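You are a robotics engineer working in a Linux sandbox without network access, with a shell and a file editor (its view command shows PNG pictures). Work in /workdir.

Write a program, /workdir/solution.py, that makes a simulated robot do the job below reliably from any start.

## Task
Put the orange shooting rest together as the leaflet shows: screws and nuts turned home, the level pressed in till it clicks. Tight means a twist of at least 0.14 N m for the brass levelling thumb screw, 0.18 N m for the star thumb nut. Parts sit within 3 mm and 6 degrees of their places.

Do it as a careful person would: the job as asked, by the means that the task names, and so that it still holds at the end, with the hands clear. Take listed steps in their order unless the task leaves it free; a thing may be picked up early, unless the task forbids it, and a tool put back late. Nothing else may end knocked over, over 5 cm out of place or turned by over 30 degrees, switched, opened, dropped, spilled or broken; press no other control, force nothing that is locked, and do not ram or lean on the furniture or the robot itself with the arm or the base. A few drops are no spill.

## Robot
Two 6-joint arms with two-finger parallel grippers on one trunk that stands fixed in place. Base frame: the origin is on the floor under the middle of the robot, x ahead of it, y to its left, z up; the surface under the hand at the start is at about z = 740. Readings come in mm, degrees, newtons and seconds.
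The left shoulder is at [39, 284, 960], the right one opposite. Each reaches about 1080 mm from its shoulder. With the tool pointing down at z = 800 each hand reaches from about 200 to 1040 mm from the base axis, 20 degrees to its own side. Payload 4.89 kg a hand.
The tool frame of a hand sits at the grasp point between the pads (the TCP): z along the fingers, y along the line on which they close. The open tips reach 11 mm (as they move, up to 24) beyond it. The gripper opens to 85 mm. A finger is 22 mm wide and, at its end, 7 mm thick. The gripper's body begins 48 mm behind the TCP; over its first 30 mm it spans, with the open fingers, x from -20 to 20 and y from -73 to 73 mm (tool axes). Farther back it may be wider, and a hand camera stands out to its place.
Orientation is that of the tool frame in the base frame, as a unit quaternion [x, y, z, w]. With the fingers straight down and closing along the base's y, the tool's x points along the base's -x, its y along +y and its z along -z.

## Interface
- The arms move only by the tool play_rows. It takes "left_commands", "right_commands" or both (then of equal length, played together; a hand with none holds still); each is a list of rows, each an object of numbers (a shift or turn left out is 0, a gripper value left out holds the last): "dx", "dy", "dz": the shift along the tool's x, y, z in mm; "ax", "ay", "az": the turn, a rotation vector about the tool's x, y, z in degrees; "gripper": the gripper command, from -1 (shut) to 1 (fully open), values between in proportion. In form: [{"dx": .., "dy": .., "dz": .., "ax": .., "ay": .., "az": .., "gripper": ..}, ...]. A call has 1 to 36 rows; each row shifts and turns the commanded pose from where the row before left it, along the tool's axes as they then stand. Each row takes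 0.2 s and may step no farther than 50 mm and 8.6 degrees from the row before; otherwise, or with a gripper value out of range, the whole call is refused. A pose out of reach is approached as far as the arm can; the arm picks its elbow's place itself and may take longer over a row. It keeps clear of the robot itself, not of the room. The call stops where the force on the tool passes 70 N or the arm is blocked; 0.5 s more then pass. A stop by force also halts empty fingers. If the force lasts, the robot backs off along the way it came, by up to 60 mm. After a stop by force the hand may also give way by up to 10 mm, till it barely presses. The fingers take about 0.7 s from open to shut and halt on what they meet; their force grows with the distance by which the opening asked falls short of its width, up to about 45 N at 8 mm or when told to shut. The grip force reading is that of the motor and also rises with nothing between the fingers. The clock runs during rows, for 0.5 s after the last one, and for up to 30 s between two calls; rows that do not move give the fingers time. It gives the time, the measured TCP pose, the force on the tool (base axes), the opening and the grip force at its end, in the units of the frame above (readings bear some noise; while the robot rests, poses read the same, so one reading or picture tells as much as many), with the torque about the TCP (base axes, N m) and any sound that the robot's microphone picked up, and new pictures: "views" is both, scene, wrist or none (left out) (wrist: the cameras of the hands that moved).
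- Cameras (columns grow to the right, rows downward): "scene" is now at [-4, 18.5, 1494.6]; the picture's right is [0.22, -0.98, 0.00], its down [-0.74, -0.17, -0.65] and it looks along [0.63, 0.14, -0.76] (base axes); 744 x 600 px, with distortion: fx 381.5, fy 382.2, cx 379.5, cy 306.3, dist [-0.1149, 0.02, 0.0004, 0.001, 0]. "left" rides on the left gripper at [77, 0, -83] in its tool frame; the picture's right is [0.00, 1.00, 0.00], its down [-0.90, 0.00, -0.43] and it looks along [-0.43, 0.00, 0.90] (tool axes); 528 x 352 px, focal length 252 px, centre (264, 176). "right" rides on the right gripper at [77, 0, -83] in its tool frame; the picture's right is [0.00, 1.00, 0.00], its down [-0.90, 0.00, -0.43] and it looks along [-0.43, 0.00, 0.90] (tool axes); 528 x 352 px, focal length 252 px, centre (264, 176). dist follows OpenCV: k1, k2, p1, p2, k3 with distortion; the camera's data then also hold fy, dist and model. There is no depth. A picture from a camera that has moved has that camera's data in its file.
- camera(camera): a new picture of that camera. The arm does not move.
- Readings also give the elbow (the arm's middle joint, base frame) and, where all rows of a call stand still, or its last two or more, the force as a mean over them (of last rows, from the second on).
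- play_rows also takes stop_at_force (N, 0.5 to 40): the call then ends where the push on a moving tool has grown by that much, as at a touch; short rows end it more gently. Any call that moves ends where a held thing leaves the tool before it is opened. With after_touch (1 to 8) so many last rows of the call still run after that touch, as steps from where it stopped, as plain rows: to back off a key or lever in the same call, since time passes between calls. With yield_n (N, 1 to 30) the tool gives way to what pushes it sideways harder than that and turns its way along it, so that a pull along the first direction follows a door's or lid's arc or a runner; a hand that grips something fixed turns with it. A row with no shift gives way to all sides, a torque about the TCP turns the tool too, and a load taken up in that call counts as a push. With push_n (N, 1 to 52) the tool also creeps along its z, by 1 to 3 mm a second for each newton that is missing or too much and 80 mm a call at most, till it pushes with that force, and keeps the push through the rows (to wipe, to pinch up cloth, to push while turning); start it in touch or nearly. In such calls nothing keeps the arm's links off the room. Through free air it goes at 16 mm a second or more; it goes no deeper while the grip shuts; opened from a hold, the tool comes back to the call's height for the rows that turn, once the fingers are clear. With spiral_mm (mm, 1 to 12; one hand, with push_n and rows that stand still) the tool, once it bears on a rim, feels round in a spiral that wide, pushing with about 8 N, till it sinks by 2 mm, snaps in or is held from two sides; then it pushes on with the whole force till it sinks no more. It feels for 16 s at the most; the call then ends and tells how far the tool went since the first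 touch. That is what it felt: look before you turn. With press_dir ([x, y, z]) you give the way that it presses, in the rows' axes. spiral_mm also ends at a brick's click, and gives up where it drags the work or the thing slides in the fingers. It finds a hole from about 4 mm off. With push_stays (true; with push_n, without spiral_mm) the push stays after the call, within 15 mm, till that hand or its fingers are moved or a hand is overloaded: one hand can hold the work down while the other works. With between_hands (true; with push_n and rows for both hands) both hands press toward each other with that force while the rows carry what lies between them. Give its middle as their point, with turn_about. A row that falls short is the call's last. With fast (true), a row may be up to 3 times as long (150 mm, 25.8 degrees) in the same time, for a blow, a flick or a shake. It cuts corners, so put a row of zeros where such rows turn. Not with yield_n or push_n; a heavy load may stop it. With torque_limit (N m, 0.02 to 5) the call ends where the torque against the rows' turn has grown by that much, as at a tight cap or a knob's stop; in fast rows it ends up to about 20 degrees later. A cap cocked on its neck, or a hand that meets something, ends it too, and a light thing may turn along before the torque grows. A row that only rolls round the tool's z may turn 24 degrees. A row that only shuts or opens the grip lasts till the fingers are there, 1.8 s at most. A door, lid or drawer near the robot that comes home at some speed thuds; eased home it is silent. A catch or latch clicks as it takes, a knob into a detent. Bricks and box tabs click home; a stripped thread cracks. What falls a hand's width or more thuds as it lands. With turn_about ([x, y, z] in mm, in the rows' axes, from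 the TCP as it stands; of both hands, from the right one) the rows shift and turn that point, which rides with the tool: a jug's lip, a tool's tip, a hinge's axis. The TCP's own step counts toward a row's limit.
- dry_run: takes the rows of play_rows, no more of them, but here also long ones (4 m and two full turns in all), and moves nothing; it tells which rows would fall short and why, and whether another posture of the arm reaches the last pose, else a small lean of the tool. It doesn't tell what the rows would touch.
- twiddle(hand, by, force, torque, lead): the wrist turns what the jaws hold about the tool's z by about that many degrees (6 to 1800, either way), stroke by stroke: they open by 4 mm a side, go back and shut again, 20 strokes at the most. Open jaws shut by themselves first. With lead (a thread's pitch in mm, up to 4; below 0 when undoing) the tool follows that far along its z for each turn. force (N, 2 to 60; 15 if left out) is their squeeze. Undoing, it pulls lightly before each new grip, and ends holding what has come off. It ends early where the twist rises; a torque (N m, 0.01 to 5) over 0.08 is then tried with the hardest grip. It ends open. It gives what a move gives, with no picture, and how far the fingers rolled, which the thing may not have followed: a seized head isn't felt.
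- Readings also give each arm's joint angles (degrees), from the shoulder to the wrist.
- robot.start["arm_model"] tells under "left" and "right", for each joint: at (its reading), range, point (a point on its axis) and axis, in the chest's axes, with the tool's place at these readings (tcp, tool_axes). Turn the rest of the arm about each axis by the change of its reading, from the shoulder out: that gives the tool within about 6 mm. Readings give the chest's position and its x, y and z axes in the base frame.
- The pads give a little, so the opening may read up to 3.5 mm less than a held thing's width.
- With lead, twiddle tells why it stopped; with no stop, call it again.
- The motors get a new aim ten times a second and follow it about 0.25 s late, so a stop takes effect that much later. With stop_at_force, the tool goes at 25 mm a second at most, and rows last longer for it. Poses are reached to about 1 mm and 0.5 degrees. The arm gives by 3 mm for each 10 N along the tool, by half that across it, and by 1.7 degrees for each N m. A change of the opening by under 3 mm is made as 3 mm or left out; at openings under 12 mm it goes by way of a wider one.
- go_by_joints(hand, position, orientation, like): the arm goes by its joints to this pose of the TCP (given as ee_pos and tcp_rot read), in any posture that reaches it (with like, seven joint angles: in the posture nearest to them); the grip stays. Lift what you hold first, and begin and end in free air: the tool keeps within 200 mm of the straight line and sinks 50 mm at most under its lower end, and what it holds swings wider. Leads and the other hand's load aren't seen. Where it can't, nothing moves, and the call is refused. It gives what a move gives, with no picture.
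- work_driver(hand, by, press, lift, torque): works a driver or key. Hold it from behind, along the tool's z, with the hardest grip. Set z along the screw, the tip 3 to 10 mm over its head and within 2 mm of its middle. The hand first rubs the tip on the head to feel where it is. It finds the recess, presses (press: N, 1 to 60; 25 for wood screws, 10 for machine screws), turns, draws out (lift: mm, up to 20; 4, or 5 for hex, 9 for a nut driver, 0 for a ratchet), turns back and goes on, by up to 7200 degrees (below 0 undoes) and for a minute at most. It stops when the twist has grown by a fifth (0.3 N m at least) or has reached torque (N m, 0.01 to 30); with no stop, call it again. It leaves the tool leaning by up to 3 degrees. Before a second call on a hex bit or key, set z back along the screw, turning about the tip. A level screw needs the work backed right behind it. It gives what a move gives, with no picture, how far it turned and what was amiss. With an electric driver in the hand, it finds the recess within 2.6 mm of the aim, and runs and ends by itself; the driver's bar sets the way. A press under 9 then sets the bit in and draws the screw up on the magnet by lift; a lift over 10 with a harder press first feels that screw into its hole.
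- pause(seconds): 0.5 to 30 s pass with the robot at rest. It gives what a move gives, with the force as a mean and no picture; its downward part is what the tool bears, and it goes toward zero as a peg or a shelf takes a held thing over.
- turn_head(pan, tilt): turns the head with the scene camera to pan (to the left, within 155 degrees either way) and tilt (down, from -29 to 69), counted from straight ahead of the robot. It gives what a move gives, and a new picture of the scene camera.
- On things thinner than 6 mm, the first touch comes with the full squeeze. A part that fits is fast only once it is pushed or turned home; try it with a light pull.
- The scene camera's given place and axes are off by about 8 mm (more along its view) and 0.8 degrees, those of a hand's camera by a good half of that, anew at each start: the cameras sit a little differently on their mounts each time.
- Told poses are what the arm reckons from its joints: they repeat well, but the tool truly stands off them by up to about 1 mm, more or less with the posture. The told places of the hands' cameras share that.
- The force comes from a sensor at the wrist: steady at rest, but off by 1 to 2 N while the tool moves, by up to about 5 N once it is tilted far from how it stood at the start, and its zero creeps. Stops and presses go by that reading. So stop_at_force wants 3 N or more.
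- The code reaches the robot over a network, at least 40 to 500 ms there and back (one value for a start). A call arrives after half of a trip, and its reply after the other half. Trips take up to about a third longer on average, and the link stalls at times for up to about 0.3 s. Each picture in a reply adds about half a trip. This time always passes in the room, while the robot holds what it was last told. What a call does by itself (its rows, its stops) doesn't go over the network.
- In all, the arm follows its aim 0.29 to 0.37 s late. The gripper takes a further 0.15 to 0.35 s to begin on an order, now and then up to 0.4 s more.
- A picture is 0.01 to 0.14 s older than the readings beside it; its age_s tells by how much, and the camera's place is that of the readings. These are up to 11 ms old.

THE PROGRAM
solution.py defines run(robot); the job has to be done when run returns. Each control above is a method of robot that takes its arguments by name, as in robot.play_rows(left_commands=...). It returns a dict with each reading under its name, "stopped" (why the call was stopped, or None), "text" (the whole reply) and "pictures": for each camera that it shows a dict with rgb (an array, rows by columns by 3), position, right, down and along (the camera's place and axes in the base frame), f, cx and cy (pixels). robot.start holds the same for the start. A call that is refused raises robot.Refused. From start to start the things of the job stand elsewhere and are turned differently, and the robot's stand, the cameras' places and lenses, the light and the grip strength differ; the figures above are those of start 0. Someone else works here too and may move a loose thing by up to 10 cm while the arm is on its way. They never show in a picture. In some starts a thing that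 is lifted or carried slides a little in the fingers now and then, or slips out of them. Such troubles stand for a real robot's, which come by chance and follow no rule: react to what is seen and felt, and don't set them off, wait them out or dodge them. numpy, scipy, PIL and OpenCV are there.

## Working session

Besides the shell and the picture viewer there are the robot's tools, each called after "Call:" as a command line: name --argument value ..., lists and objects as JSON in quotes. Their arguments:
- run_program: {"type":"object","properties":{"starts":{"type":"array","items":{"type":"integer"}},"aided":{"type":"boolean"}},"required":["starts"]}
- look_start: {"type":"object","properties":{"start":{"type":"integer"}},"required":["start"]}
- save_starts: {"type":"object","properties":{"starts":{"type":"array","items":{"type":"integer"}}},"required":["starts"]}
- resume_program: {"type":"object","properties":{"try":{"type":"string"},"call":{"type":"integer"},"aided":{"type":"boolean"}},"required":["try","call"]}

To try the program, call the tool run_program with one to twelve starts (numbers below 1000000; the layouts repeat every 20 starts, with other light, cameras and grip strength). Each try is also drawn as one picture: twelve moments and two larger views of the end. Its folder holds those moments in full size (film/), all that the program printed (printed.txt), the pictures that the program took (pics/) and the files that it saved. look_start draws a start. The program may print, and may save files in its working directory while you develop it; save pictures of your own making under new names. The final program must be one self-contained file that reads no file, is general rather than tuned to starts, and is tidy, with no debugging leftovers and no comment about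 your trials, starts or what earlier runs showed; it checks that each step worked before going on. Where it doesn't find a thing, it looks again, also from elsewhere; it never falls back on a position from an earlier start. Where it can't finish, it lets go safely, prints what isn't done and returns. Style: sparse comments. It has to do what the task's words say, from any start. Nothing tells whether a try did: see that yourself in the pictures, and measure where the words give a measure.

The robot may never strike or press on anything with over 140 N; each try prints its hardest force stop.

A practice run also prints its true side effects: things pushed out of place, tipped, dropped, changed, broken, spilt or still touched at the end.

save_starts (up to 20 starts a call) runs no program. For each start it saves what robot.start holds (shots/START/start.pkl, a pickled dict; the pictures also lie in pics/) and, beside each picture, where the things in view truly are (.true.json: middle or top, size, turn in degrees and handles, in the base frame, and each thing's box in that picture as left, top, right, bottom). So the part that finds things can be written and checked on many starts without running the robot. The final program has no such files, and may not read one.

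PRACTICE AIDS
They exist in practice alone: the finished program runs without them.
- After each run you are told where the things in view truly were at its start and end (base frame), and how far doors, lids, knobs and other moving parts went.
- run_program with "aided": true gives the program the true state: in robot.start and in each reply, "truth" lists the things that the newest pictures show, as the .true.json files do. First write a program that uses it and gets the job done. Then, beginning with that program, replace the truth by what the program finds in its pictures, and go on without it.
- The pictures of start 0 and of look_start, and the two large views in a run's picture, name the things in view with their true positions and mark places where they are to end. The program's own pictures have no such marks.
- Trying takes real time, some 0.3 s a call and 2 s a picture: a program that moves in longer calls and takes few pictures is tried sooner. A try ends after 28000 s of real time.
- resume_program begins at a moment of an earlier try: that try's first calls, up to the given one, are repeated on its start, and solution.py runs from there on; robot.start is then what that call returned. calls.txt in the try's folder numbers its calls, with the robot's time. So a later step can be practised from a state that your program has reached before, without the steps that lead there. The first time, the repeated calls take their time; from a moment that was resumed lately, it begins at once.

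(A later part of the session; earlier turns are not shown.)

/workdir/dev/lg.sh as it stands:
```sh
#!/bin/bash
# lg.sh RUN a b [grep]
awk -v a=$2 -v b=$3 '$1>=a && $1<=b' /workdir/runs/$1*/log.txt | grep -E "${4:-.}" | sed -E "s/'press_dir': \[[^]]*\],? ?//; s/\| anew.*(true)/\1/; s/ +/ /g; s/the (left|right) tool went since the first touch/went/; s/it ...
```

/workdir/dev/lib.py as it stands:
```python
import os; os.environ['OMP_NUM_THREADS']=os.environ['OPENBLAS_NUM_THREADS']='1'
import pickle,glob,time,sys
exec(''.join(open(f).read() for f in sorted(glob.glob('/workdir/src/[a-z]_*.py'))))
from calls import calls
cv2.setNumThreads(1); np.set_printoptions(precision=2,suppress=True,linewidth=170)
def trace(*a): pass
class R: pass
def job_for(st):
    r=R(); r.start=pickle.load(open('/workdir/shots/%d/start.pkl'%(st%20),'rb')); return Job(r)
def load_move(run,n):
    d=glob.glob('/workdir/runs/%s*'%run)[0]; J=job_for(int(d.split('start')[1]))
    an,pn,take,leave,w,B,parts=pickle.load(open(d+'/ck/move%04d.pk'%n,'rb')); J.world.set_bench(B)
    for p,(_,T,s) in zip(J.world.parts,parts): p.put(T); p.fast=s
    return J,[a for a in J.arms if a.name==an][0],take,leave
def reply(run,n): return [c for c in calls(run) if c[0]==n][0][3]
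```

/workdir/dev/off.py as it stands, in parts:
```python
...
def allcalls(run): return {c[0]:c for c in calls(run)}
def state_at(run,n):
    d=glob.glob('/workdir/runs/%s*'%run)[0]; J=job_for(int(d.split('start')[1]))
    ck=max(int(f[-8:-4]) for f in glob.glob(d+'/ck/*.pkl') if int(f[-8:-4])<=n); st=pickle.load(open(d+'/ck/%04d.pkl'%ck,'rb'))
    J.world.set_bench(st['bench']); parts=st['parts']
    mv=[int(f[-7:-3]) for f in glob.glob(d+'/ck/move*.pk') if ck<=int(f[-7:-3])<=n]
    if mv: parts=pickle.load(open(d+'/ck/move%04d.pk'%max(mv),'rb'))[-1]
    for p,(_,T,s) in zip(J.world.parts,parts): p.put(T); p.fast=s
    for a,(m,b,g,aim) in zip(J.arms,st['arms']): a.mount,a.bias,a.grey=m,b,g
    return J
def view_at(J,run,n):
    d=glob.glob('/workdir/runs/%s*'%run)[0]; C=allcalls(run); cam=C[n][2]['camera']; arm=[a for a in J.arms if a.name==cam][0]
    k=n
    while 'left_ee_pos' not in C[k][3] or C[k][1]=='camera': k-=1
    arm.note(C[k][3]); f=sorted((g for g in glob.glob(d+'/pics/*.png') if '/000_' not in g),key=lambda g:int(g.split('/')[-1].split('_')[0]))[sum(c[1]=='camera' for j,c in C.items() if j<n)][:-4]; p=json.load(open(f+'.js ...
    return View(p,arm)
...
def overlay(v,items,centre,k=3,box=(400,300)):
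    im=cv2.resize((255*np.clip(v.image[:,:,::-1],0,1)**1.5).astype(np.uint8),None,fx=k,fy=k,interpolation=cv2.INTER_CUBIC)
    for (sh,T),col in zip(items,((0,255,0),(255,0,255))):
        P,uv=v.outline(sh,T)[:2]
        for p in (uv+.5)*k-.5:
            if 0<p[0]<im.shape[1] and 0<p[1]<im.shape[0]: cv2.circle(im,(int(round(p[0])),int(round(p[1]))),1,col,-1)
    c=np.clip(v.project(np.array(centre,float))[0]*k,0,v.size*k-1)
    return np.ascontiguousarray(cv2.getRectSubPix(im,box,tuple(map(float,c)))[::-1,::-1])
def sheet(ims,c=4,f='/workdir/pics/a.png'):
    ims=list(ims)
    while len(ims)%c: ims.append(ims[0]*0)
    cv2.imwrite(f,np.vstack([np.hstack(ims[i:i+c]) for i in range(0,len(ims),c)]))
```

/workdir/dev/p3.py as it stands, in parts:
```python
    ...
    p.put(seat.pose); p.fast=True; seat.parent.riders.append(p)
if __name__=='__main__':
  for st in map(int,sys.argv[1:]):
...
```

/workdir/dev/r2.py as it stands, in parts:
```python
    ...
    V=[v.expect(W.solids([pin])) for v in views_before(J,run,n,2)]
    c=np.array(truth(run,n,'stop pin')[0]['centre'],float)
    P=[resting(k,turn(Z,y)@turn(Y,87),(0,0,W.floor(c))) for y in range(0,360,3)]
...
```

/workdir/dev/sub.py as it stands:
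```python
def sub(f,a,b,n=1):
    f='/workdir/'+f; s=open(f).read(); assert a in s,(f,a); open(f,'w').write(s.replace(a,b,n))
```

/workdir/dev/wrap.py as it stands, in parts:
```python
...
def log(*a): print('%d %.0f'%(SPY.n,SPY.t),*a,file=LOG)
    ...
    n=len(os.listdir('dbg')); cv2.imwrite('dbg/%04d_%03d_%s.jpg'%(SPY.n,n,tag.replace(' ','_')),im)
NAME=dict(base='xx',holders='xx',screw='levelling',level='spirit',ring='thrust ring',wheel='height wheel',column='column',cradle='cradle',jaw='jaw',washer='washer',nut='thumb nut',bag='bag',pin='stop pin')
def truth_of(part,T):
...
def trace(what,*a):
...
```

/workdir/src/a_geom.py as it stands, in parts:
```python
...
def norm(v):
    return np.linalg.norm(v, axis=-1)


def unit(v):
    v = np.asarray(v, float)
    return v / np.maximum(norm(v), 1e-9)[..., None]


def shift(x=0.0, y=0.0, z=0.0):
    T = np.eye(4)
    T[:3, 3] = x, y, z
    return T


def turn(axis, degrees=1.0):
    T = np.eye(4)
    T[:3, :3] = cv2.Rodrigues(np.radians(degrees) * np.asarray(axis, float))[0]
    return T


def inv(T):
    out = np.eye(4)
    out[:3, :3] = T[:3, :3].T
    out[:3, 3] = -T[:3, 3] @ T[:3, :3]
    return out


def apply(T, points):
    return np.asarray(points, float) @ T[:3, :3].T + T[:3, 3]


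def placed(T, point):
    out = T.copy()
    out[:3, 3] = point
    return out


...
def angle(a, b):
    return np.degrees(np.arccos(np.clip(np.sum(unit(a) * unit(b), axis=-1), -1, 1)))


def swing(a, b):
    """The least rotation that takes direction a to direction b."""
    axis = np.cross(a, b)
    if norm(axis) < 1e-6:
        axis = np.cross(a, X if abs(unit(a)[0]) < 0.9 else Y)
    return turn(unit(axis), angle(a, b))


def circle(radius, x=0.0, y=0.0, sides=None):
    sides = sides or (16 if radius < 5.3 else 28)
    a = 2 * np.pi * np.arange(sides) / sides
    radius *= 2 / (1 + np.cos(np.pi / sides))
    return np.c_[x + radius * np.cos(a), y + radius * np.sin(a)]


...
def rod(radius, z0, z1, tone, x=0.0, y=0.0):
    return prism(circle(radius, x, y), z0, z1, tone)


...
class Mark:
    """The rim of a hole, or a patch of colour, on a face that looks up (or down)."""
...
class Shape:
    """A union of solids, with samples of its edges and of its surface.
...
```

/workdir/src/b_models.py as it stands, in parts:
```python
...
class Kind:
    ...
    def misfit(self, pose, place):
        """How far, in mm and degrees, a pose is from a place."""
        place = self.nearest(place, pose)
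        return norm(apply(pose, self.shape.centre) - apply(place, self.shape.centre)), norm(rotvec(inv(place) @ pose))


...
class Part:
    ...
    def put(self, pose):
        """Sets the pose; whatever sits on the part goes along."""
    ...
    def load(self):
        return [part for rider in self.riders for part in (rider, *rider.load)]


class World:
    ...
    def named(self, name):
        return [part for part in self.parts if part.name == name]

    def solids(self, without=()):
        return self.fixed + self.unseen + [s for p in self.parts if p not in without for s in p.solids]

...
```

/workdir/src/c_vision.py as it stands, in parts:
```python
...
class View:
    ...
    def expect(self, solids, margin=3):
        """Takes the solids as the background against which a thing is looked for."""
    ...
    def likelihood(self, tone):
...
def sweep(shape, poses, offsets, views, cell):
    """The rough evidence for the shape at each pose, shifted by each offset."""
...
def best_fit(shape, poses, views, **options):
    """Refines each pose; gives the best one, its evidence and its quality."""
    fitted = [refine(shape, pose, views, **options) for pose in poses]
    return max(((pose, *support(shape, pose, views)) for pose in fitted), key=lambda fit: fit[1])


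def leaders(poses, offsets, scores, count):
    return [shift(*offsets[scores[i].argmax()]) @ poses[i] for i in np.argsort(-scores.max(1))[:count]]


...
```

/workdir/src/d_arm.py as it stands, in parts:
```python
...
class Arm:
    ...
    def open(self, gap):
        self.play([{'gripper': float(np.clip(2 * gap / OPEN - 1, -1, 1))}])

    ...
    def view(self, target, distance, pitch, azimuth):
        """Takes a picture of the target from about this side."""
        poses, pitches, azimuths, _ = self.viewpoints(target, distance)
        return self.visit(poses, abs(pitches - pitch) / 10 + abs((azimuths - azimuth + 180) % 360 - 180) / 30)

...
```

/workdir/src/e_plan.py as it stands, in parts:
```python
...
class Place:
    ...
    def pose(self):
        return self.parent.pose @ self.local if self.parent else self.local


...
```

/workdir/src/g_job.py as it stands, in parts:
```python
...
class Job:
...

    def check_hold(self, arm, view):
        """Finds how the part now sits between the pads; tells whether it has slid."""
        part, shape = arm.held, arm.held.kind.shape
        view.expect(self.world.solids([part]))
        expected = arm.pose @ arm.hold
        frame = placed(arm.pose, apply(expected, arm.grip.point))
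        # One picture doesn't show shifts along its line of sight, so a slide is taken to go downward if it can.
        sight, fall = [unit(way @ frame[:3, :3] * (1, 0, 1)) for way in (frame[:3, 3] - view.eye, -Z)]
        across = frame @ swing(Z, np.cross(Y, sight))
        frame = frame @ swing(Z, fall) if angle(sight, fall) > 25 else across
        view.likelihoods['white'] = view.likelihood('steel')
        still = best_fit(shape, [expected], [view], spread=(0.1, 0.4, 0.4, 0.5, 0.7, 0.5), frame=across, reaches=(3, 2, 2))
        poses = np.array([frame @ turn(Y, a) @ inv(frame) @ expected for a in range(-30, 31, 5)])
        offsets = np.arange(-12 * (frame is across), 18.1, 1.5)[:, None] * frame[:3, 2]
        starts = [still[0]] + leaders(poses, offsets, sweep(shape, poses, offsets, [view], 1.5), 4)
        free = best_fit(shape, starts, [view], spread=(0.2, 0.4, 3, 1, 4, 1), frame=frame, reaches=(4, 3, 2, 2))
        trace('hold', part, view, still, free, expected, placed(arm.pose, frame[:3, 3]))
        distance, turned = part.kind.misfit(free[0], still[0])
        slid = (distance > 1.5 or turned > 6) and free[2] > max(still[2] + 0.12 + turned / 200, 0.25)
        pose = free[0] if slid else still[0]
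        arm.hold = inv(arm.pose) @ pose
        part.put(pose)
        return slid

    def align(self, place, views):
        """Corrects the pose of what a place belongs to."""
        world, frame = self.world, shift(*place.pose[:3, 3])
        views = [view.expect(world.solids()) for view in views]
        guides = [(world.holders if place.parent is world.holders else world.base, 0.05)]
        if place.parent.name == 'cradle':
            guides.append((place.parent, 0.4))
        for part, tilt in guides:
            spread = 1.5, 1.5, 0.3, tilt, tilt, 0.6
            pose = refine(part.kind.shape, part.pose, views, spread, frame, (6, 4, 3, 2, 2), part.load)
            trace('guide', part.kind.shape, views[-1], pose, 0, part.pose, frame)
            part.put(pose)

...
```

View /workdir/pics/a.png

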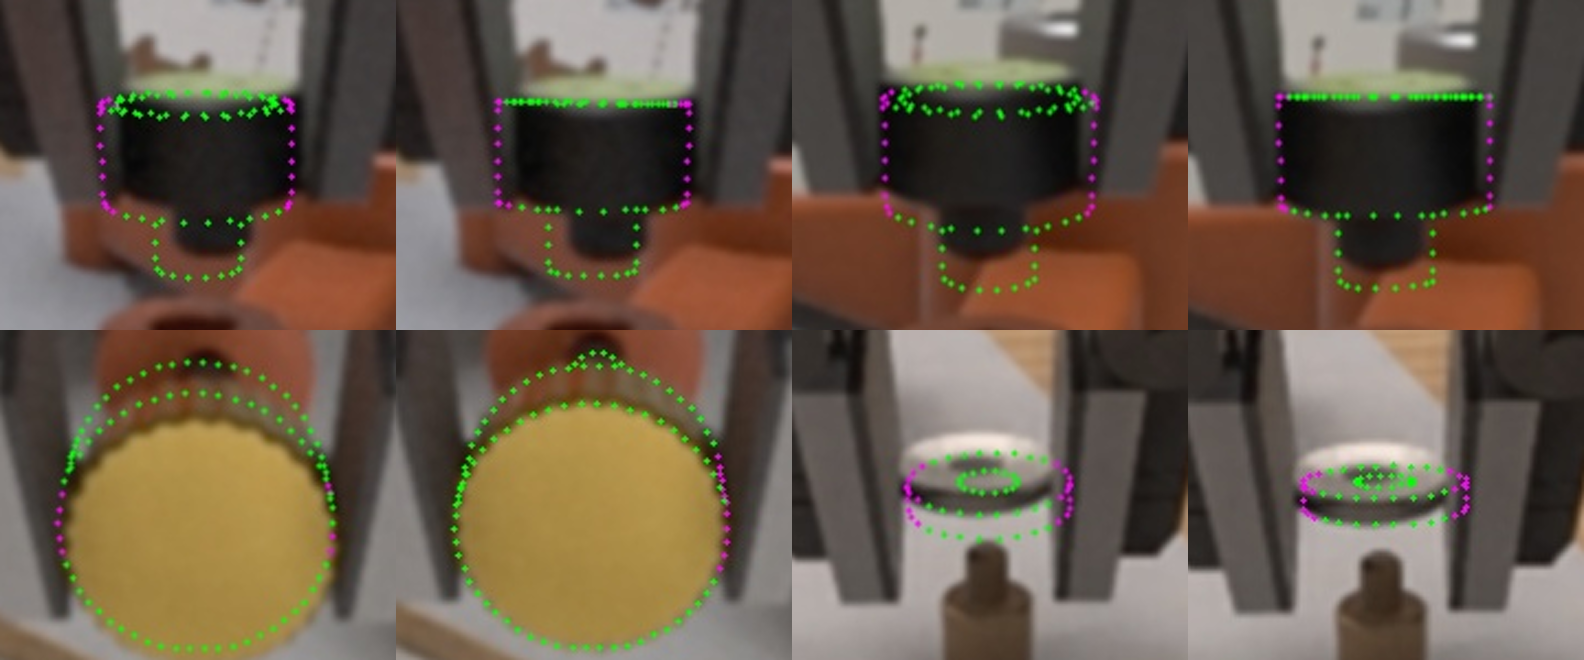

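```bash
cd /workdir/dev; cat > r5.py <<'EOF'
from off import *
def held_case(run,n,name):
    J=state_at(run,n); v=view_at(J,run,n); arm=v.arm; C=allcalls(run)
    hold=C[n][4][J.arms.index(arm)][1]; E=arm.pose@hold
    part=min((p for p in J.world.named(name) if not p.fast),key=lambda p:0 if p.pose is None else 1)
    mv=max(int(f[-7:-3]) for f in glob.glob(glob.glob('/workdir/runs/%s*'%run)[0]+'/ck/move*.pk') if int(f[-7:-3])<=n)
    take,_,w=pickle.load(open(glob.glob('/workdir/runs/%s*'%run)[0]+'/ck/move%04d.pk'%mv,'rb'))[2:5]
    part=min((p for p in J.world.named(name) if not p.fast and p.pose is not None),key=lambda p:norm(p.centre-take[:3,3]))
    def far(g): return min(norm((S@g.pose)[:3,3]-inv(hold)[:3,3])+30*norm((S@g.pose-inv(hold))[:3,:3].ravel()) for S in part.kind.symmetry)
    g=min((g for g in part.kind.holds if g.width==w),key=far)
    S=min(part.kind.symmetry,key=lambda S:norm((S@g.pose-inv(hold))[:3,:3].ravel()))
    arm.held,arm.hold,arm.grip=part,hold@S if len(part.kind.symmetry)>1 else hold,g
    return J,arm,v,part
if __name__=='__main__':
    data=[]
    for run,n in (('025_start69',359),('025_start60',415),('025_start60',390),('023_start33',232),('023_start33',209)):
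        try: J,arm,v,part=held_case(run,n,'level')
        except Exception as e: print(run,n,repr(e)); continue
        data.append(([v.expect(J.world.solids([part]))],arm.pose@arm.hold))
    for top,dome,r,z0 in ((19.2,0,9.1,8),(18.2,19.2,9.1,8),(18,19.5,9.1,8),(17.5,19.2,9.1,8),(18.2,19.2,8.5,8),(18.2,19.7,9.1,8),(18.7,19.7,9.1,8),(18,19.5,9.1,7.5)):
        sh=Shape([rod(5,0,z0,'black'),rod(10.9,z0,top,'black')]+([rod(r,top,dome,'green')] if dome else []),[] if dome else [Mark(circle(9.1), 19.2, 'green')],step=2)
        F=[best_fit(sh,[shift(*V[0].pose[:3,1]*d)@T for d in (-2,0,2)],V,spread=(1,1,1,.1,.1,.1),reaches=(3,2,2)) for V,T in data]
        print(top,dome,r,z0,np.array([f[2] for f in F]),np.array([(f[0]-T)[:3,3]@V[0].pose[:3,1] for f,(V,T) in zip(F,data)]))
EOF
grep -l "^232 .*still level\|^209 .*still level" ../runs/02[13]_*/log.txt; python r5.py
```

```text
../runs/021_start14/log.txt
023_start33 232 KeyError('camera')
023_start33 209 KeyError('camera')
19.2 0 9.1 8 [0.52 0.6  0.61] [1.62 2.69 0.53]
18.2 19.2 9.1 8 [0.36 0.41 0.59] [ 2.07  2.68 -0.13]
18 19.5 9.1 8 [0.22 0.34 0.49] [1.73 2.58 0.21]
17.5 19.2 9.1 8 [0.21 0.32 0.48] [1.85 2.74 0.01]
18.2 19.2 8.5 8 [0.33 0.38 0.6 ] [ 2.04  2.65 -0.27]
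18.2 19.7 9.1 8 [0.29 0.34 0.49] [2.22 2.49 0.33]
18.7 19.7 9.1 8 [0.38 0.36 0.59] [1.8  2.46 0.32]
18 19.5 9.1 7.5 [0.3  0.35 0.51] [1.92 2.89 0.09]
```

```bash
cd /workdir/dev; python - <<'EOF'
from sub import sub
s=open('/workdir/src/g_job.py').read()
a=s.index("    def check_hold(self, arm, view):"); b=s.index("    def align(self, place, views):")
open('/tmp/old_hold.py','w').write("class Old:\n"+s[a:b])
new='''    def check_hold(self, arm, view):
        """Finds how the part now sits between the pads; tells whether it has slid."""
        part, shape = arm.held, arm.held.kind.shape
        view.expect(self.world.solids([part]))
        view.likelihoods['white'] = view.likelihood('steel')
        expected = arm.pose @ arm.hold
        grip = placed(arm.pose, apply(expected, arm.grip.point))
        # One picture doesn't show shifts along its line of sight, so a slide is taken to go downward if it can.
        sight, fall = [unit(way @ grip[:3, :3] * (1, 0, 1)) for way in (grip[:3, 3] - view.eye, -Z)]
        across, aside = np.cross(Y, sight), np.cross(Y, fall)
        across = np.copysign(1, across @ fall) * across
        aside = np.copysign(1, -aside @ across) * aside
        slides = [(fall if angle(sight, fall) > 25 else across, range(-30, 31, 5), 18, 4),
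                  (aside if angle(aside, -across) < 45 else -across, [0], 9, 0.5)]
        still = best_fit(shape, [expected], [view], spread=(0.1, 0.4, 0.4, 0.5, 0.7, 0.5), frame=grip @ swing(Z, across),
                         reaches=(3, 2, 2))
        fits = [(still[2] + 0.12, still)]
        for way, turns, length, play in slides:
            frame = grip @ swing(Z, way)
            poses = np.array([frame @ turn(Y, a) @ inv(frame) @ expected for a in turns])
            offsets = np.arange(0, length + 0.1, 1.5)[:, None] * frame[:3, 2]
            for start in [still[0]] + leaders(poses, offsets, sweep(shape, poses, offsets, [view], 1.5), 4):
                fit = best_fit(shape, [start], [view], spread=(0.2, 0.4, 3, 1, play, 1), frame=frame, reaches=(4, 3, 2, 2))
                distance, turned = part.kind.misfit(fit[0], still[0])
                if (distance > 1.5 or turned > 6) and fit[2] > 0.25 and fit[1] > still[1]:
                    fits.append((fit[2] - turned / 80, fit))
        best = max(fits, key=lambda fit: fit[0])[1]
        trace('hold', part, view, still, best, expected, grip)
        arm.hold = inv(arm.pose) @ best[0]
        part.put(best[0])
        return best is not still

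'''
open('/workdir/src/g_job.py','w').write(s[:a]+new+s[b:])
EOF
cat > r6.py <<'EOF'
from r5 import *
import off,lib
exec(open('/tmp/old_hold.py').read(),lib.__dict__); Old=lib.Old
NAME=dict(screw='levelling',level='spirit',ring='thrust ring',wheel='height wheel',column='column',cradle='cradle',jaw='jaw',washer='washer',nut='thumb nut',bag='bag',pin='stop pin')
got={}
def tr(what,*a): got['s'],got['f']=a[2],a[3]
lib.trace=tr
tot=0
for d in sorted(sum((glob.glob('/workdir/runs/%s'%p) for p in sys.argv[1:]),[])):
    run=d.split('/')[-1]
    for l in open(d+'/log.txt'):
        w=l.split()
        if len(w)<4 or w[2]!='still': continue
        n,name=int(w[0]),w[3]
        if run.startswith('024') and n>1000: break
        try: J,arm,v,part=held_case(run,n,name)
        except Exception as e: print(run,n,'skip',repr(e)[:40]); continue
        H=arm.hold.copy(); E=arm.pose@H; out=[]; tot+=1
        for f in (Old.check_hold,Job.check_hold):
            arm.hold=H.copy(); s=f(J,arm,v); out.append((s,part.pose,got['s'][2],got['f'][2]))
        if out[0][0] or out[1][0] or out[1][2]<0.15:
            k=part.kind; t=[t for t in allcalls(run)[n][3].get('truth') or [] if NAME[name] in t['name']]
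            def c(T): return apply(T,(k.shape.corners.min(0)+k.shape.corners.max(0))/2)
            t=min(t,key=lambda t:norm(c(E)-t['centre'])) if t else None
            def show(o): return '%s q%.2f d%s r%.0f'%('SLID' if o[0] else 'still',o[3] if o[0] else o[2],((c(o[1])-c(E))@arm.pose[:3,:3]).round(1),k.misfit(o[1],E)[1])
            print(run,n,name,'q%.2f'%out[1][2],'| old',show(out[0]),'| new',show(out[1]),'| true',(((t['centre']-c(E))@arm.pose[:3,:3]).round(1),t['tilt']) if t else '',flush=True)
    allcalls.cache_clear()
print(tot)
EOF
(timeout 570 python r6.py '025_*' > /tmp/r6a.txt 2>&1 &  timeout 570 python r6.py '023_*' '021_*' > /tmp/r6b.txt 2>&1; wait); cat /tmp/r6a.txt /tmp/r6b.txt | sed -E 's/ +/ /g; s/array//' | cut -c1-190
```

```text
025_start60 282 screw q0.16 | old SLID q0.34 d[-3.8 1. 0.8] r12 | new SLID q0.58 d[-2.4 1.1 -1.8] r0 | true (([-0.6, 0.8, 1. ]), 1)
025_start60 285 screw q0.30 | old SLID q0.69 d[ 3.3 0.1 -3.7] r14 | new SLID q0.67 d[ 2.6 0.1 -2.7] r11 | true (([ 3.1, -0.6, 0. ]), 12)
025_start60 415 level q0.09 | old SLID q0.62 d[-0.4 0.4 -1.6] r8 | new SLID q0.61 d[-2.2 0.5 -1.5] r1 | true (([-0.5, 0.3, -0.3]), 1)
025_start67 485 column q0.08 | old SLID q0.60 d[ 0.3 0.4 13.9] r1 | new SLID q0.60 d[ 0.3 0.4 13.9] r1 | true (([ 0.9, 0.9, 15.7]), 1)
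025_start69 359 level q-0.01 | old SLID q0.49 d[ 0.5 -0. -0.8] r8 | new SLID q0.47 d[-1.3 -0.3 -0.9] r1 | true (([-0.6, -0.4, -1. ]), 1)
025_start69 422 level q0.11 | old SLID q0.56 d[ 0.6 -0.1 -0.7] r9 | new SLID q0.56 d[ 0.6 -0.1 -0.7] r9 | true (([-1.3, 0.5, -0.5]), 2)
025_start71 69 screw q0.12 | old still q0.12 d[-0.1 0.3 -0.4] r1 | new still q0.12 d[-0.1 0.3 -0.4] r1 | true (([-0.4, -0.3, 0.8]), 1)
025_start75 118 screw q0.26 | old SLID q0.69 d[ 1.1 -0.6 0.9] r3 | new SLID q0.67 d[ 1.5 -0.4 1.1] r0 | true (([2. , 0.2, 1. ]), 1)
025_start75 410 screw q0.23 | old SLID q0.56 d[-2.3 0.7 -1.2] r2 | new SLID q0.56 d[-2.2 0.7 -1.4] r2 | true (([-1.9, 0.1, 0.5]), 97)
025_start75 1234 washer q0.22 | old SLID q0.41 d[-0.2 0. -0.3] r10 | new SLID q0.46 d[-1.4 0.4 -1. ] r0 | true (([-1.2, 0.5, -0.4]), 180)
025_start75 1330 nut q0.40 | old SLID q0.53 d[-0.1 1. 2.1] r0 | new SLID q0.53 d[-0.1 1. 2.1] r0 | true (([0.8, 1. , 0.9]), 2)
025_start79 798 washer q-0.21 | old still q-0.21 d[ 0.1 -0.1 0.1] r0 | new SLID q0.69 d[-5.1 0.1 0.1] r0 | true (([-4.9, 0.1, 1.4]), 1)
136
021_start0 561 nut q0.34 | old still q0.34 d[0.3 0.1 0.2] r0 | new SLID q0.64 d[-1.2 0.3 -0.9] r2 | true 
021_start0 631 bag q0.31 | old SLID q0.47 d[ 0.5 -0.4 5.8] r2 | new SLID q0.47 d[ 0.5 -0.4 5.8] r2 | true 
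021_start1 69 skip KeyError('camera')
021_start1 95 skip KeyError('camera')
021_start1 136 skip ValueError('matmul: Input operand 1 does
021_start1 158 skip KeyError('camera')
021_start1 183 skip KeyError('camera')
021_start1 224 skip KeyError('camera')
021_start1 252 skip KeyError('camera')
021_start1 313 skip ValueError('matmul: Input operand 1 does
021_start1 343 skip ValueError('matmul: Input operand 1 does
021_start1 369 skip ValueError('matmul: Input operand 1 does
021_start1 399 skip ValueError('matmul: Input operand 1 does
021_start1 430 skip ValueError('matmul: Input operand 1 does
021_start1 460 skip ValueError('matmul: Input operand 1 does
021_start1 503 skip KeyError('camera')
021_start1 536 skip KeyError('camera')
021_start1 565 skip KeyError('camera')
021_start1 593 skip KeyError('camera')
021_start1 624 skip KeyError('camera')
021_start1 667 skip KeyError(667)
021_start1 711 skip KeyError(711)
021_start1 743 skip KeyError(743)
021_start10 537 nut q0.39 | old SLID q0.59 d[-0.1 -0.6 3.1] r1 | new SLID q0.59 d[-0.1 -0.6 3.1] r1 | true 
021_start14 416 jaw q0.06 | old still q0.06 d[-0.3 0.2 -0.7] r2 | new SLID q0.41 d[-2. 0.5 -0.1] r1 | true 
021_start2 178 screw q0.22 | old SLID q0.59 d[-1.1 0.6 -1.5] r1 | new SLID q0.65 d[-1.5 0.6 -1.3] r1 | true 
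021_start3 444 jaw q0.01 | old SLID q0.30 d[ 0.3 -0.5 2.6] r1 | new SLID q0.30 d[ 0.3 -0.5 2.6] r1 | true 
021_start6 117 screw q0.55 | old SLID q0.78 d[6.5 0.1 5.5] r18 | new SLID q0.77 d[3. 0.3 2.4] r3 | true 
021_start6 228 screw q0.19 | old SLID q0.58 d[-1.3 1.2 -2.1] r1 | new SLID q0.59 d[-1.7 1.2 -1.5] r1 | true 
021_start6 600 nut q0.36 | old SLID q0.71 d[-0.5 -0.2 -1.8] r1 | new SLID q0.72 d[-1.3 -0.1 -1. ] r1 | true 
021_start6 626 nut q-0.04 | old still q-0.04 d[0.6 0.2 0.5] r0 | new still q-0.04 d[0.6 0.2 0.5] r0 | true 
021_start8 158 screw q-0.09 | old SLID q0.82 d[3.4 0.3 1.2] r10 | new SLID q0.82 d[7.3 0.4 5.1] r4 | true 
021_start8 580 nut q0.13 | old SLID q0.62 d[-0.3 0.4 6.9] r1 | new SLID q0.62 d[-0.3 0.4 6.9] r1 | true 
023_start31 446 jaw q0.11 | old still q0.11 d[ 0.6 -0.8 1. ] r1 | new still q0.11 d[ 0.6 -0.8 1. ] r1 | true 
023_start32 477 jaw q0.16 | old SLID q0.33 d[0.7 0.6 0.8] r2 | new SLID q0.35 d[ 1.5 0.5 -0. ] r0 | true 
023_start33 615 bag q0.31 | old SLID q0.46 d[-0.1 0.5 6.3] r4 | new still q0.31 d[-0.1 0.3 0. ] r1 | true 
023_start35 117 screw q-0.03 | old still q-0.03 d[0.3 0.7 0.3] r0 | new SLID q0.50 d[-2.4 0.8 -1.8] r1 | true 
023_start35 329 column q0.44 | old still q0.44 d[0.5 0.5 0.4] r1 | new SLID q0.66 d[1.1 0.5 2.1] r1 | true 
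023_start36 114 screw q0.21 | old SLID q0.66 d[ 1.5 -0.2 -0.2] r6 | new SLID q0.64 d[ 1.4 -0.4 2.8] r1 | true 
023_start36 504 washer q0.17 | old SLID q0.64 d[-0. 0.9 -2.2] r2 | new SLID q0.65 d[-1.8 0.9 0. ] r0 | true 
023_start38 65 screw q0.27 | old SLID q0.67 d[ 1.3 0. -0.1] r5 | new SLID q0.71 d[1.3 0.2 2.4] r1 | true 
023_start38 465 jaw q0.07 | old still q0.07 d[-0.2 0.1 -0.9] r3 | new SLID q0.42 d[-2.7 -0.2 -0. ] r0 | true 
023_start38 527 washer q0.12 | old still q0.12 d[-0.1 -0.2 -0. ] r0 | new still q0.12 d[-0.1 -0.2 -0. ] r0 | true 
023_start39 69 screw q0.10 | old still q0.10 d[-0.3 0.5 -0.4] r0 | new still q0.10 d[-0.3 0.5 -0.4] r0 | true 
023_start39 172 screw q0.13 | old SLID q0.29 d[-0.1 -0.1 2.1] r1 | new SLID q0.41 d[ 2.2 -0.2 -0.2] r0 | true 
267
```

```bash
cd /workdir/dev; python - <<'EOF'
from sub import sub
sub('src/g_job.py',"fits.append((fit[2] - turned / 80, fit))","fits.append((fit[2] - max(0, turned - 3) / 70, fit))")
EOF
for c in "021_start14 416 424" "023_start38 465 473" "023_start35 117 127" "023_start39 172 182" "021_start0 561 568" "021_start8 158 170" "023_start31 446 454"; do set -- $c; echo $c; W=150 ./lg.sh $1 $2 $3 "height|went|still"; done; python - <<'EOF'
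from r5 import *
ims=[]
for run,n,name in (('021_start14',416,'jaw'),('023_start38',465,'jaw'),('023_start31',446,'jaw'),('021_start8',158,'screw')):
    J,arm,v,part=held_case(run,n,name); E=arm.pose@arm.hold; J.check_hold(arm,v); c=part.centre
    ims+=[overlay(v,[(part.kind.shape,E)],c,2.5),overlay(v,[(part.kind.shape,part.pose)],c,2.5)]
sheet(ims)
EOF
```

```text
021_start14 416 424
416 1314 still jaw q 0.06 [-0.2 -0. -0.2] [-0. -1.9 -0.6] 
420 1324 height -1.6 0 20
023_start38 465 473
465 1506 still jaw q 0.07 [-0.1 0. -0.1] [ 0.3 -2.6 -0.1] 
469 1516 height -2.8 0 20
023_start35 117 127
117 411 still screw q -0.03 [0.4 0.7 0.2] [-0.2 -0.3 0.2] 
121 418 height 22.8 7.5 25
122 420 height 22.8
123 426 . play l 2 {'push_n': 8, 'spiral_mm': 4} [780.3 -82.1 816.2] F [0.7 0.7 2.4] gap 30.0 went: [-1.3, 1.0, -17.4] | STOP2 sank
123 426 height 5.5
023_start39 172 182
172 708 still screw q 0.13 [ 0.1 -0.4 0.1] [ 0.1 -0. -0.3] 
175 711 still screw q 0.26 [ 0.1 -0. 0. ] [-0.1 -0. 0.1] 
177 716 height -0.5 0.0 0.0
021_start0 561 568
561 2015 still nut q 0.34 [0.3 0.1 0.2] [-0. 0.4 -0.1] 
563 2020 height -0.4 0.0 0.0
021_start8 158 170
158 541 still screw q -0.09 [ 0.1 -0. 0.1] [-0. -0. -0.] 
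161 544 still screw q 0.81 [0.4 0. 0.2] [0. 0.2 0. ] 
163 547 height 25.6 7.5 25
164 549 height 25.6
165 566 . play l 2 {'push_n': 8, 'spiral_mm': 4} [799.8 30.5 828.6] F [-3.2 5.5 10.6] gap 28.9 went: [3.3, 2.3, -3.4]
165 566 height 22.0
023_start31 446 454
446 1381 still jaw q 0.11 [ 0.7 -0.8 0.5] [ 0.1 -1.4 -0.2] 
448 1388 height -1.7 0 20
```

View /workdir/pics/a.png

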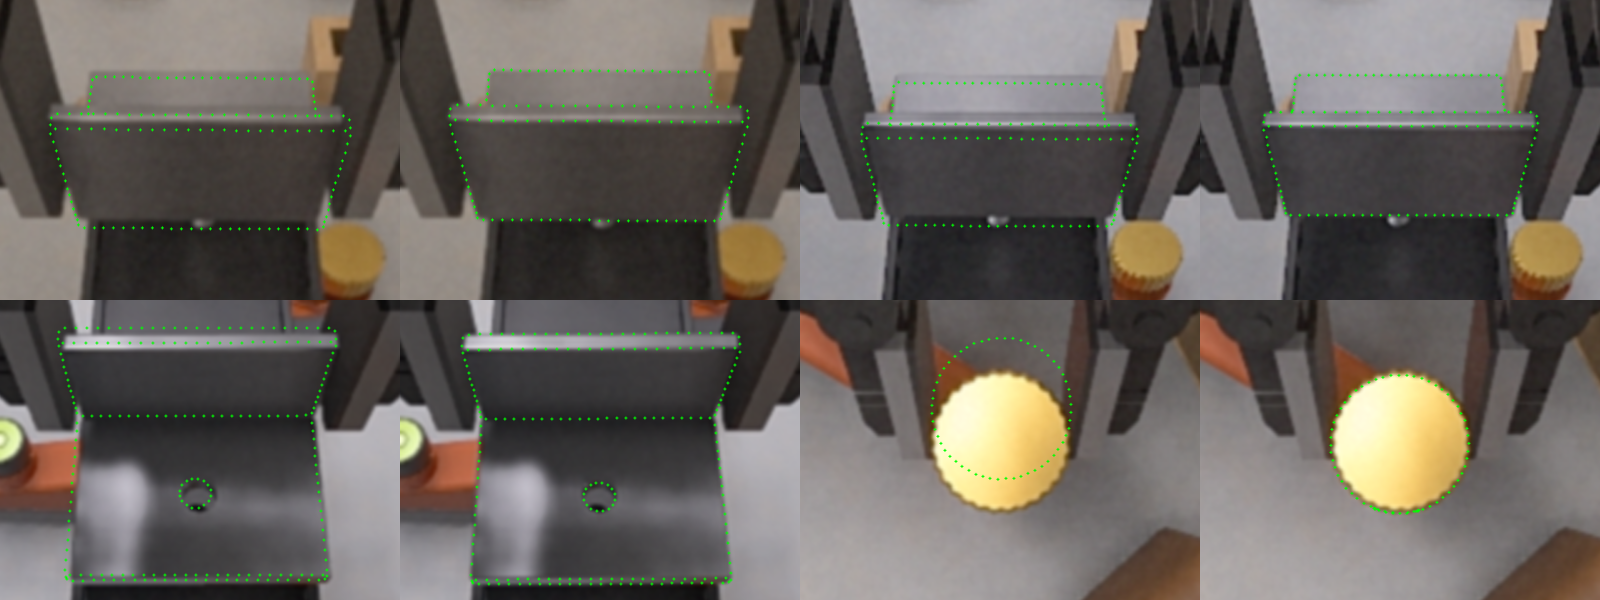

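```bash
cd /workdir/dev; cat > r7.py <<'EOF'
from r5 import *
for run,n,name,note in (('021_start14',416,'jaw','h-1.6 direct'),('023_start38',465,'jaw','h-2.8 direct'),('023_start35',117,'screw','went -1.3 1.0'),('025_start79',798,'washer','x-4.9'),('023_start36',504,'washer',''),('025_start75',1234,'washer','x-1.2'),('025_start60',282,'screw','-.6 .8 1'),('025_start60',415,'level','-.5 .3 -.3'),('025_start75',410,'screw','-1.9 .1 .5'),('021_start6',600,'nut',''),('021_start6',228,'screw',''),('025_start67',485,'column','z15.7'),('021_start8',580,'nut',''),('025_start75',118,'screw','2 .2 1')):
    J,arm,v,part=held_case(run,n,name); E=arm.pose@arm.hold; sh=part.kind.shape
    v.expect(J.world.solids([part])); v.likelihoods['white']=v.likelihood('steel')
    grip=placed(arm.pose,apply(E,arm.grip.point))
    sight,fall=[unit(w@grip[:3,:3]*(1,0,1)) for w in (grip[:3,3]-v.eye,-Z)]; across=np.cross(Y,sight); fr=grip@swing(Z,across)
    out=[]
    for s in (-6,-4,-2,0,2,4,6,9,12):
        T=shift(*grip[:3,:3]@sight*s)@E
        off=np.arange(-6,12.1,1)[:,None]*fr[:3,2]
        f=best_fit(sh,leaders(T[None],off,sweep(sh,T[None],off,[v],1.5),1),[v],spread=(.01,.4,3,.3,.3,.3),frame=fr,reaches=(4,3,2,2))
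        out.append((f[2],((f[0]-E)[:3,3]@grip[:3,:3])))
    i=int(np.argmax([o[0] for o in out])); print(run,n,name,note,'| fall',fall[::2].round(1),np.array([o[0] for o in out]),'best',out[i][1].round(1))
EOF
python r7.py;  W=150 ./lg.sh 023_start36 504 514 "height|went|still"; W=150 ./lg.sh 021_start6 600 610 "height|went|still"; W=190 ./lg.sh 023_start38 445 465 "MOVE|study|reach|STOP|gap"
```

```text
021_start14 416 jaw h-1.6 direct | fall [0. 1.] [0.07 0.14 0.33 0.39 0.4  0.33 0.23 0.21 0.18] best [-2.5  0.6  0.4]
023_start38 465 jaw h-2.8 direct | fall [0. 1.] [0.25 0.32 0.39 0.43 0.42 0.35 0.29 0.28 0.28] best [-1.6  0.  -1.2]
023_start35 117 screw went -1.3 1.0 | fall [0.5 0.9] [0.32 0.39 0.44 0.48 0.47 0.41 0.36 0.35 0.27] best [-2.4  0.8 -1.9]
025_start79 798 washer x-4.9 | fall [0. 1.] [0.39 0.44 0.51 0.56 0.65 0.71 0.71 0.7  0.61] best [-6.8  0.3  2.5]
023_start36 504 washer  | fall [-0.  1.] [0.4  0.52 0.6  0.65 0.66 0.61 0.5  0.38 0.34] best [-2.4  0.9  0.7]
025_start75 1234 washer x-1.2 | fall [0.5 0.9] [0.3  0.34 0.39 0.44 0.47 0.49 0.5  0.5  0.47] best [-5.1  0.5  3.7]
025_start60 282 screw -.6 .8 1 | fall [0.5 0.9] [0.4  0.47 0.54 0.58 0.61 0.57 0.51 0.5  0.47] best [-3.2  1.2 -0.2]
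025_start60 415 level -.5 .3 -.3 | fall [0.7 0.7] [0.44 0.51 0.56 0.6  0.63 0.62 0.6  0.55 0.35] best [-3.4  0.5  0.1]
025_start75 410 screw -1.9 .1 .5 | fall [-0.7  0.7] [0.34 0.45 0.54 0.56 0.53 0.46 0.42 0.3  0.34] best [-2.   0.8 -1.4]
021_start6 600 nut  | fall [0.3 1. ] [0.59 0.63 0.68 0.7  0.7  0.67 0.62 0.54 0.47] best [-1.3 -0.1 -0.9]
021_start6 228 screw  | fall [0.5 0.9] [0.42 0.5  0.55 0.59 0.62 0.57 0.51 0.45 0.43] best [-3.   1.3  0.1]
025_start67 485 column z15.7 | fall [0. 1.] [0.25 0.25 0.26 0.25 0.33 0.42 0.48 0.54 0.64] best [ 0.2  0.5 15.1]
021_start8 580 nut  | fall [-0.  1.] [0.3  0.33 0.35 0.41 0.45 0.54 0.61 0.61 0.53] best [-0.4  0.4  7.1]
025_start75 118 screw 2 .2 1 | fall [-0.9  0.5] [0.31 0.56 0.7  0.65 0.66 0.62 0.52 0.49 0.48] best [ 2.7 -0.6 -0.5]
504 1627 still washer q 0.17 [-0.3 -0.2 -0.2] [-0. -0.2 0. ] 
507 1630 still washer q 0.60 [0.2 0.3 0.2] [-0. 0. 0.] 
510 1639 height -0.0 5.6 16.6
600 1899 still nut q 0.36 [ 0.1 -0.1 0.1] [-0.4 0.1 0.1] 
603 1902 still nut q 0.67 [0.1 0.5 0.1] [-0.2 -0.1 0. ] 
605 1904 height 2.8 0.0 0.0
450 1460 study jaw kept 417 0.40 [-156.4 -191.9 0.3] tilt 1 yaw 102 | anew 417 0.40 [-156.4 -191.9 0.3] tilt 1 yaw 102 
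452 1464 study jaw kept 828 0.51 [-156.7 -192.1 0.3] tilt 1 yaw 102 | anew 828 0.51 [-156.7 -192.1 0.4] tilt 1 yaw 102 
452 1464 MOVE jaw left w 50 lean 0 tilt 1>0 from [-156.7 -192.1 0.3] tilt 1 yaw 102 to [ -1.1 67.6 126.6] tilt 0 yaw -90 
456 1480 reach jaw q 0.45 [-0.4 -0.3 0.5] 
461 1491 . play l 1 [514.2 -52.1 783.2] F [0.7 1. 1.3] gap 49.9 
```

```bash
cd /workdir/dev; python - <<'EOF'
from sub import sub
s=open('/workdir/src/g_job.py').read()
a=s.index("        across, aside = np.cross(Y, sight)"); b=s.index("        best = max(fits, key")
new='''        across, aside = np.cross(Y, sight), np.cross(Y, fall)
        still = best_fit(shape, [expected], [view], spread=(0.1, 0.4, 0.4, 0.5, 0.7, 0.5), frame=grip @ swing(Z, across),
                         reaches=(3, 2, 2))
        slides = [(across, range(-30, 31, 5), -12, 18, 1.5)]
        if angle(sight, fall) > 25:
            slides = [(fall, range(-30, 31, 5), -4.5, 18, 1.5)]
        if 25 < angle(sight, fall) < 55:
            slides.append((aside * np.sign(aside @ sight), [0], 3, 9, 3.5))
        fits = [(still[2] + 0.12, still)]
        for way, turns, first, last, least in slides:
            frame = grip @ swing(Z, way)
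            poses = np.array([frame @ turn(Y, a) @ inv(frame) @ expected for a in turns])
            offsets = np.arange(first, last + 0.1, 1.5)[:, None] * frame[:3, 2]
            scores = sweep(shape, poses, offsets, [view], 1.5)
            unturned = shift(*offsets[scores[len(turns) // 2].argmax()]) @ expected
            for start, play in [(unturned, 0.3)] + [(T, 4) for T in leaders(poses, offsets, scores, len(turns) // 3)]:
                fit = best_fit(shape, [start], [view], spread=(0.2, 0.4, 3, 1, play, 1), frame=frame, reaches=(4, 3, 2, 2))
                distance, turned = part.kind.misfit(fit[0], still[0])
                if (distance > least or turned > 6) and fit[2] > 0.25 and fit[1] > still[1]:
                    fits.append((fit[2] - max(0, turned - 3) / 70, fit))
'''
open('/workdir/src/g_job.py','w').write(s[:a]+new+s[b:])
EOF
(timeout 570 python r6.py '025_*' '024_*' > /tmp/r6a.txt 2>&1 &  timeout 570 python r6.py '023_*' '021_*' > /tmp/r6b.txt 2>&1; wait); cat /tmp/r6a.txt /tmp/r6b.txt | grep -v skip | sed -E 's/ +/ /g; s/array//; s/_start/_/' | cut -c1-170
```

```text
024_41 592 level q0.25 | old still q0.25 d[-0.3 -0.3 -0.2] r0 | new SLID q0.47 d[-1.3 0.5 -1.2] r2 | true (([-0.6, 1. , 1.3]), 92)
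024_41 616 level q0.23 | old SLID q0.67 d[-0.9 -0.2 -1.1] r1 | new SLID q0.68 d[-1. -0.2 -0.9] r1 | true (([-0.3, 1.1, 1. ]), 2)
024_43 497 screw q0.19 | old SLID q0.65 d[-1.5 -0.6 -1.6] r1 | new SLID q0.64 d[-1.6 -0.6 -1.5] r1 | true (([-3.2, -0.7, 2.7]), 3)
024_43 611 level q0.11 | old SLID q0.68 d[-1.7 0.1 -1.4] r1 | new SLID q0.68 d[-2. 0.2 -1.1] r1 | true (([-1.5, 0.8, 0.2]), 2)
024_44 891 jaw q0.13 | old still q0.13 d[ 1.1 -0.9 0.9] r0 | new still q0.13 d[ 1.1 -0.9 0.9] r0 | true (([1.7, 0.1, 1.1]), 54)
024_44 984 jaw q0.02 | old SLID q0.26 d[ 1.1 -0.7 1.3] r6 | new SLID q0.26 d[ 1.1 -0.7 1.3] r6 | true (([1.7, 0.4, 0.6]), 1)
024_47 791 level q0.10 | old still q0.10 d[-0.3 -0. -0.2] r0 | new SLID q0.28 d[-1.7 0.4 -1.6] r0 | true (([-1.4, 0. , 0.5]), 91)
024_47 818 level q0.41 | old SLID q0.68 d[ 0.1 0.3 -0.9] r7 | new SLID q0.68 d[ 0.1 0.3 -0.9] r7 | true (([-0.2, 0.1, -0.2]), 3)
024_56 328 level q0.17 | old still q0.17 d[-0.4 -0.3 -0.3] r1 | new SLID q0.50 d[-1.9 -0. -1.8] r1 | true (([-1.2, -0.3, 1.3]), 92)
025_60 282 screw q0.16 | old SLID q0.34 d[-3.8 1. 0.8] r12 | new SLID q0.58 d[-1. 1.2 -2.7] r2 | true (([-0.6, 0.8, 1. ]), 1)
025_60 285 screw q0.30 | old SLID q0.69 d[ 3.3 0.1 -3.7] r14 | new SLID q0.67 d[ 2.4 0.1 -2.5] r11 | true (([ 3.1, -0.6, 0. ]), 12)
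025_60 415 level q0.09 | old SLID q0.62 d[-0.4 0.4 -1.6] r8 | new SLID q0.60 d[-1.7 0.4 -2.1] r1 | true (([-0.5, 0.3, -0.3]), 1)
025_67 485 column q0.08 | old SLID q0.60 d[ 0.3 0.4 13.9] r1 | new SLID q0.60 d[ 0.3 0.4 13.9] r1 | true (([ 0.9, 0.9, 15.7]), 1)
025_69 359 level q-0.01 | old SLID q0.49 d[ 0.5 -0. -0.8] r8 | new SLID q0.47 d[-1.1 -0.3 -1.1] r1 | true (([-0.6, -0.4, -1. ]), 1)
025_69 422 level q0.11 | old SLID q0.56 d[ 0.6 -0.1 -0.7] r9 | new still q0.11 d[-0.5 -0.1 -0.3] r0 | true (([-1.3, 0.5, -0.5]), 2)
025_71 69 screw q0.12 | old still q0.12 d[-0.1 0.3 -0.4] r1 | new SLID q0.31 d[-2.7 0.2 -0.2] r6 | true (([-0.4, -0.3, 0.8]), 1)
025_75 118 screw q0.26 | old SLID q0.69 d[ 1.1 -0.6 0.9] r3 | new SLID q0.69 d[ 1.1 -0.6 0.9] r3 | true (([2. , 0.2, 1. ]), 1)
025_75 410 screw q0.23 | old SLID q0.56 d[-2.3 0.7 -1.2] r2 | new SLID q0.56 d[-2.3 0.7 -1.2] r2 | true (([-1.9, 0.1, 0.5]), 97)
025_75 1234 washer q0.22 | old SLID q0.41 d[-0.2 0. -0.3] r10 | new SLID q0.43 d[-0.9 0.4 -1.6] r0 | true (([-1.2, 0.5, -0.4]), 180)
025_75 1330 nut q0.40 | old SLID q0.53 d[-0.1 1. 2.1] r0 | new SLID q0.53 d[-0.1 1. 2.2] r0 | true (([0.8, 1. , 0.9]), 2)
025_79 798 washer q-0.21 | old still q-0.21 d[ 0.1 -0.1 0.1] r0 | new SLID q0.68 d[-5.1 0.1 0.1] r0 | true (([-4.9, 0.1, 1.4]), 1)
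225
021_0 561 nut q0.34 | old still q0.34 d[0.3 0.1 0.2] r0 | new SLID q0.65 d[-0.8 0.3 -1.2] r3 | true 
021_0 631 bag q0.31 | old SLID q0.47 d[ 0.5 -0.4 5.8] r2 | new SLID q0.47 d[ 0.5 -0.4 5.8] r2 | true 
021_10 537 nut q0.39 | old SLID q0.59 d[-0.1 -0.6 3.1] r1 | new SLID q0.59 d[-0.1 -0.6 3.1] r1 | true 
021_14 416 jaw q0.06 | old still q0.06 d[-0.3 0.2 -0.7] r2 | new still q0.06 d[-0.3 0.2 -0.7] r2 | true 
021_2 62 screw q0.67 | old still q0.67 d[0.6 0.1 0.4] r0 | new SLID q0.81 d[2.3 0.2 1.7] r2 | true 
021_2 178 screw q0.22 | old SLID q0.59 d[-1.1 0.6 -1.5] r1 | new SLID q0.68 d[-0.5 0.6 -2.4] r3 | true 
021_3 444 jaw q0.01 | old SLID q0.30 d[ 0.3 -0.5 2.6] r1 | new SLID q0.30 d[ 0.3 -0.5 2.6] r1 | true 
021_6 117 screw q0.55 | old SLID q0.78 d[6.5 0.1 5.5] r18 | new SLID q0.77 d[3.1 0.2 2.4] r3 | true 
021_6 228 screw q0.19 | old SLID q0.58 d[-1.3 1.2 -2.1] r1 | new SLID q0.58 d[-1.5 1.1 -2. ] r1 | true 
021_6 498 washer q0.20 | old still q0.20 d[-0.8 0. -0.6] r0 | new SLID q0.38 d[-0.3 -0.1 -2.3] r6 | true 
021_6 600 nut q0.36 | old SLID q0.71 d[-0.5 -0.2 -1.8] r1 | new SLID q0.71 d[-0.6 -0.2 -1.7] r1 | true 
021_6 626 nut q-0.04 | old still q-0.04 d[0.6 0.2 0.5] r0 | new still q-0.04 d[0.6 0.2 0.5] r0 | true 
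021_8 158 screw q-0.09 | old SLID q0.82 d[3.4 0.3 1.2] r10 | new SLID q0.83 d[6. 0.4 4.2] r0 | true 
021_8 580 nut q0.13 | old SLID q0.62 d[-0.3 0.4 6.9] r1 | new SLID q0.62 d[-0.3 0.4 6.9] r1 | true 
023_31 446 jaw q0.11 | old still q0.11 d[ 0.6 -0.8 1. ] r1 | new still q0.11 d[ 0.6 -0.8 1. ] r1 | true 
023_32 477 jaw q0.16 | old SLID q0.33 d[0.7 0.6 0.8] r2 | new SLID q0.33 d[0.7 0.6 0.8] r2 | true 
023_33 615 bag q0.31 | old SLID q0.46 d[-0.1 0.5 6.3] r4 | new SLID q0.49 d[-0. 0.7 7.3] r1 | true 
023_35 117 screw q-0.03 | old still q-0.03 d[0.3 0.7 0.3] r0 | new SLID q0.54 d[-2.3 0.8 -1.9] r2 | true 
023_35 329 column q0.44 | old still q0.44 d[0.5 0.5 0.4] r1 | new SLID q0.59 d[1.8 0.6 1.5] r1 | true 
023_36 114 screw q0.21 | old SLID q0.66 d[ 1.5 -0.2 -0.2] r6 | new SLID q0.66 d[ 2. -0.1 1.5] r0 | true 
023_36 504 washer q0.17 | old SLID q0.64 d[-0. 0.9 -2.2] r2 | new SLID q0.65 d[-0.1 0.9 -2.2] r2 | true 
023_38 65 screw q0.27 | old SLID q0.67 d[ 1.3 0. -0.1] r5 | new SLID q0.69 d[2. 0.6 1.7] r0 | true 
023_38 465 jaw q0.07 | old still q0.07 d[-0.2 0.1 -0.9] r3 | new SLID q0.40 d[-0.4 0.4 -2.5] r0 | true 
023_38 527 washer q0.12 | old still q0.12 d[-0.1 -0.2 -0. ] r0 | new SLID q0.30 d[-0. -1. -0.4] r7 | true 
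023_39 69 screw q0.10 | old still q0.10 d[-0.3 0.5 -0.4] r0 | new SLID q0.42 d[-1.4 0.5 -2. ] r2 | true 
023_39 172 screw q0.13 | old SLID q0.29 d[-0.1 -0.1 2.1] r1 | new SLID q0.29 d[-0.3 -0.2 2.2] r1 | true 
267
```

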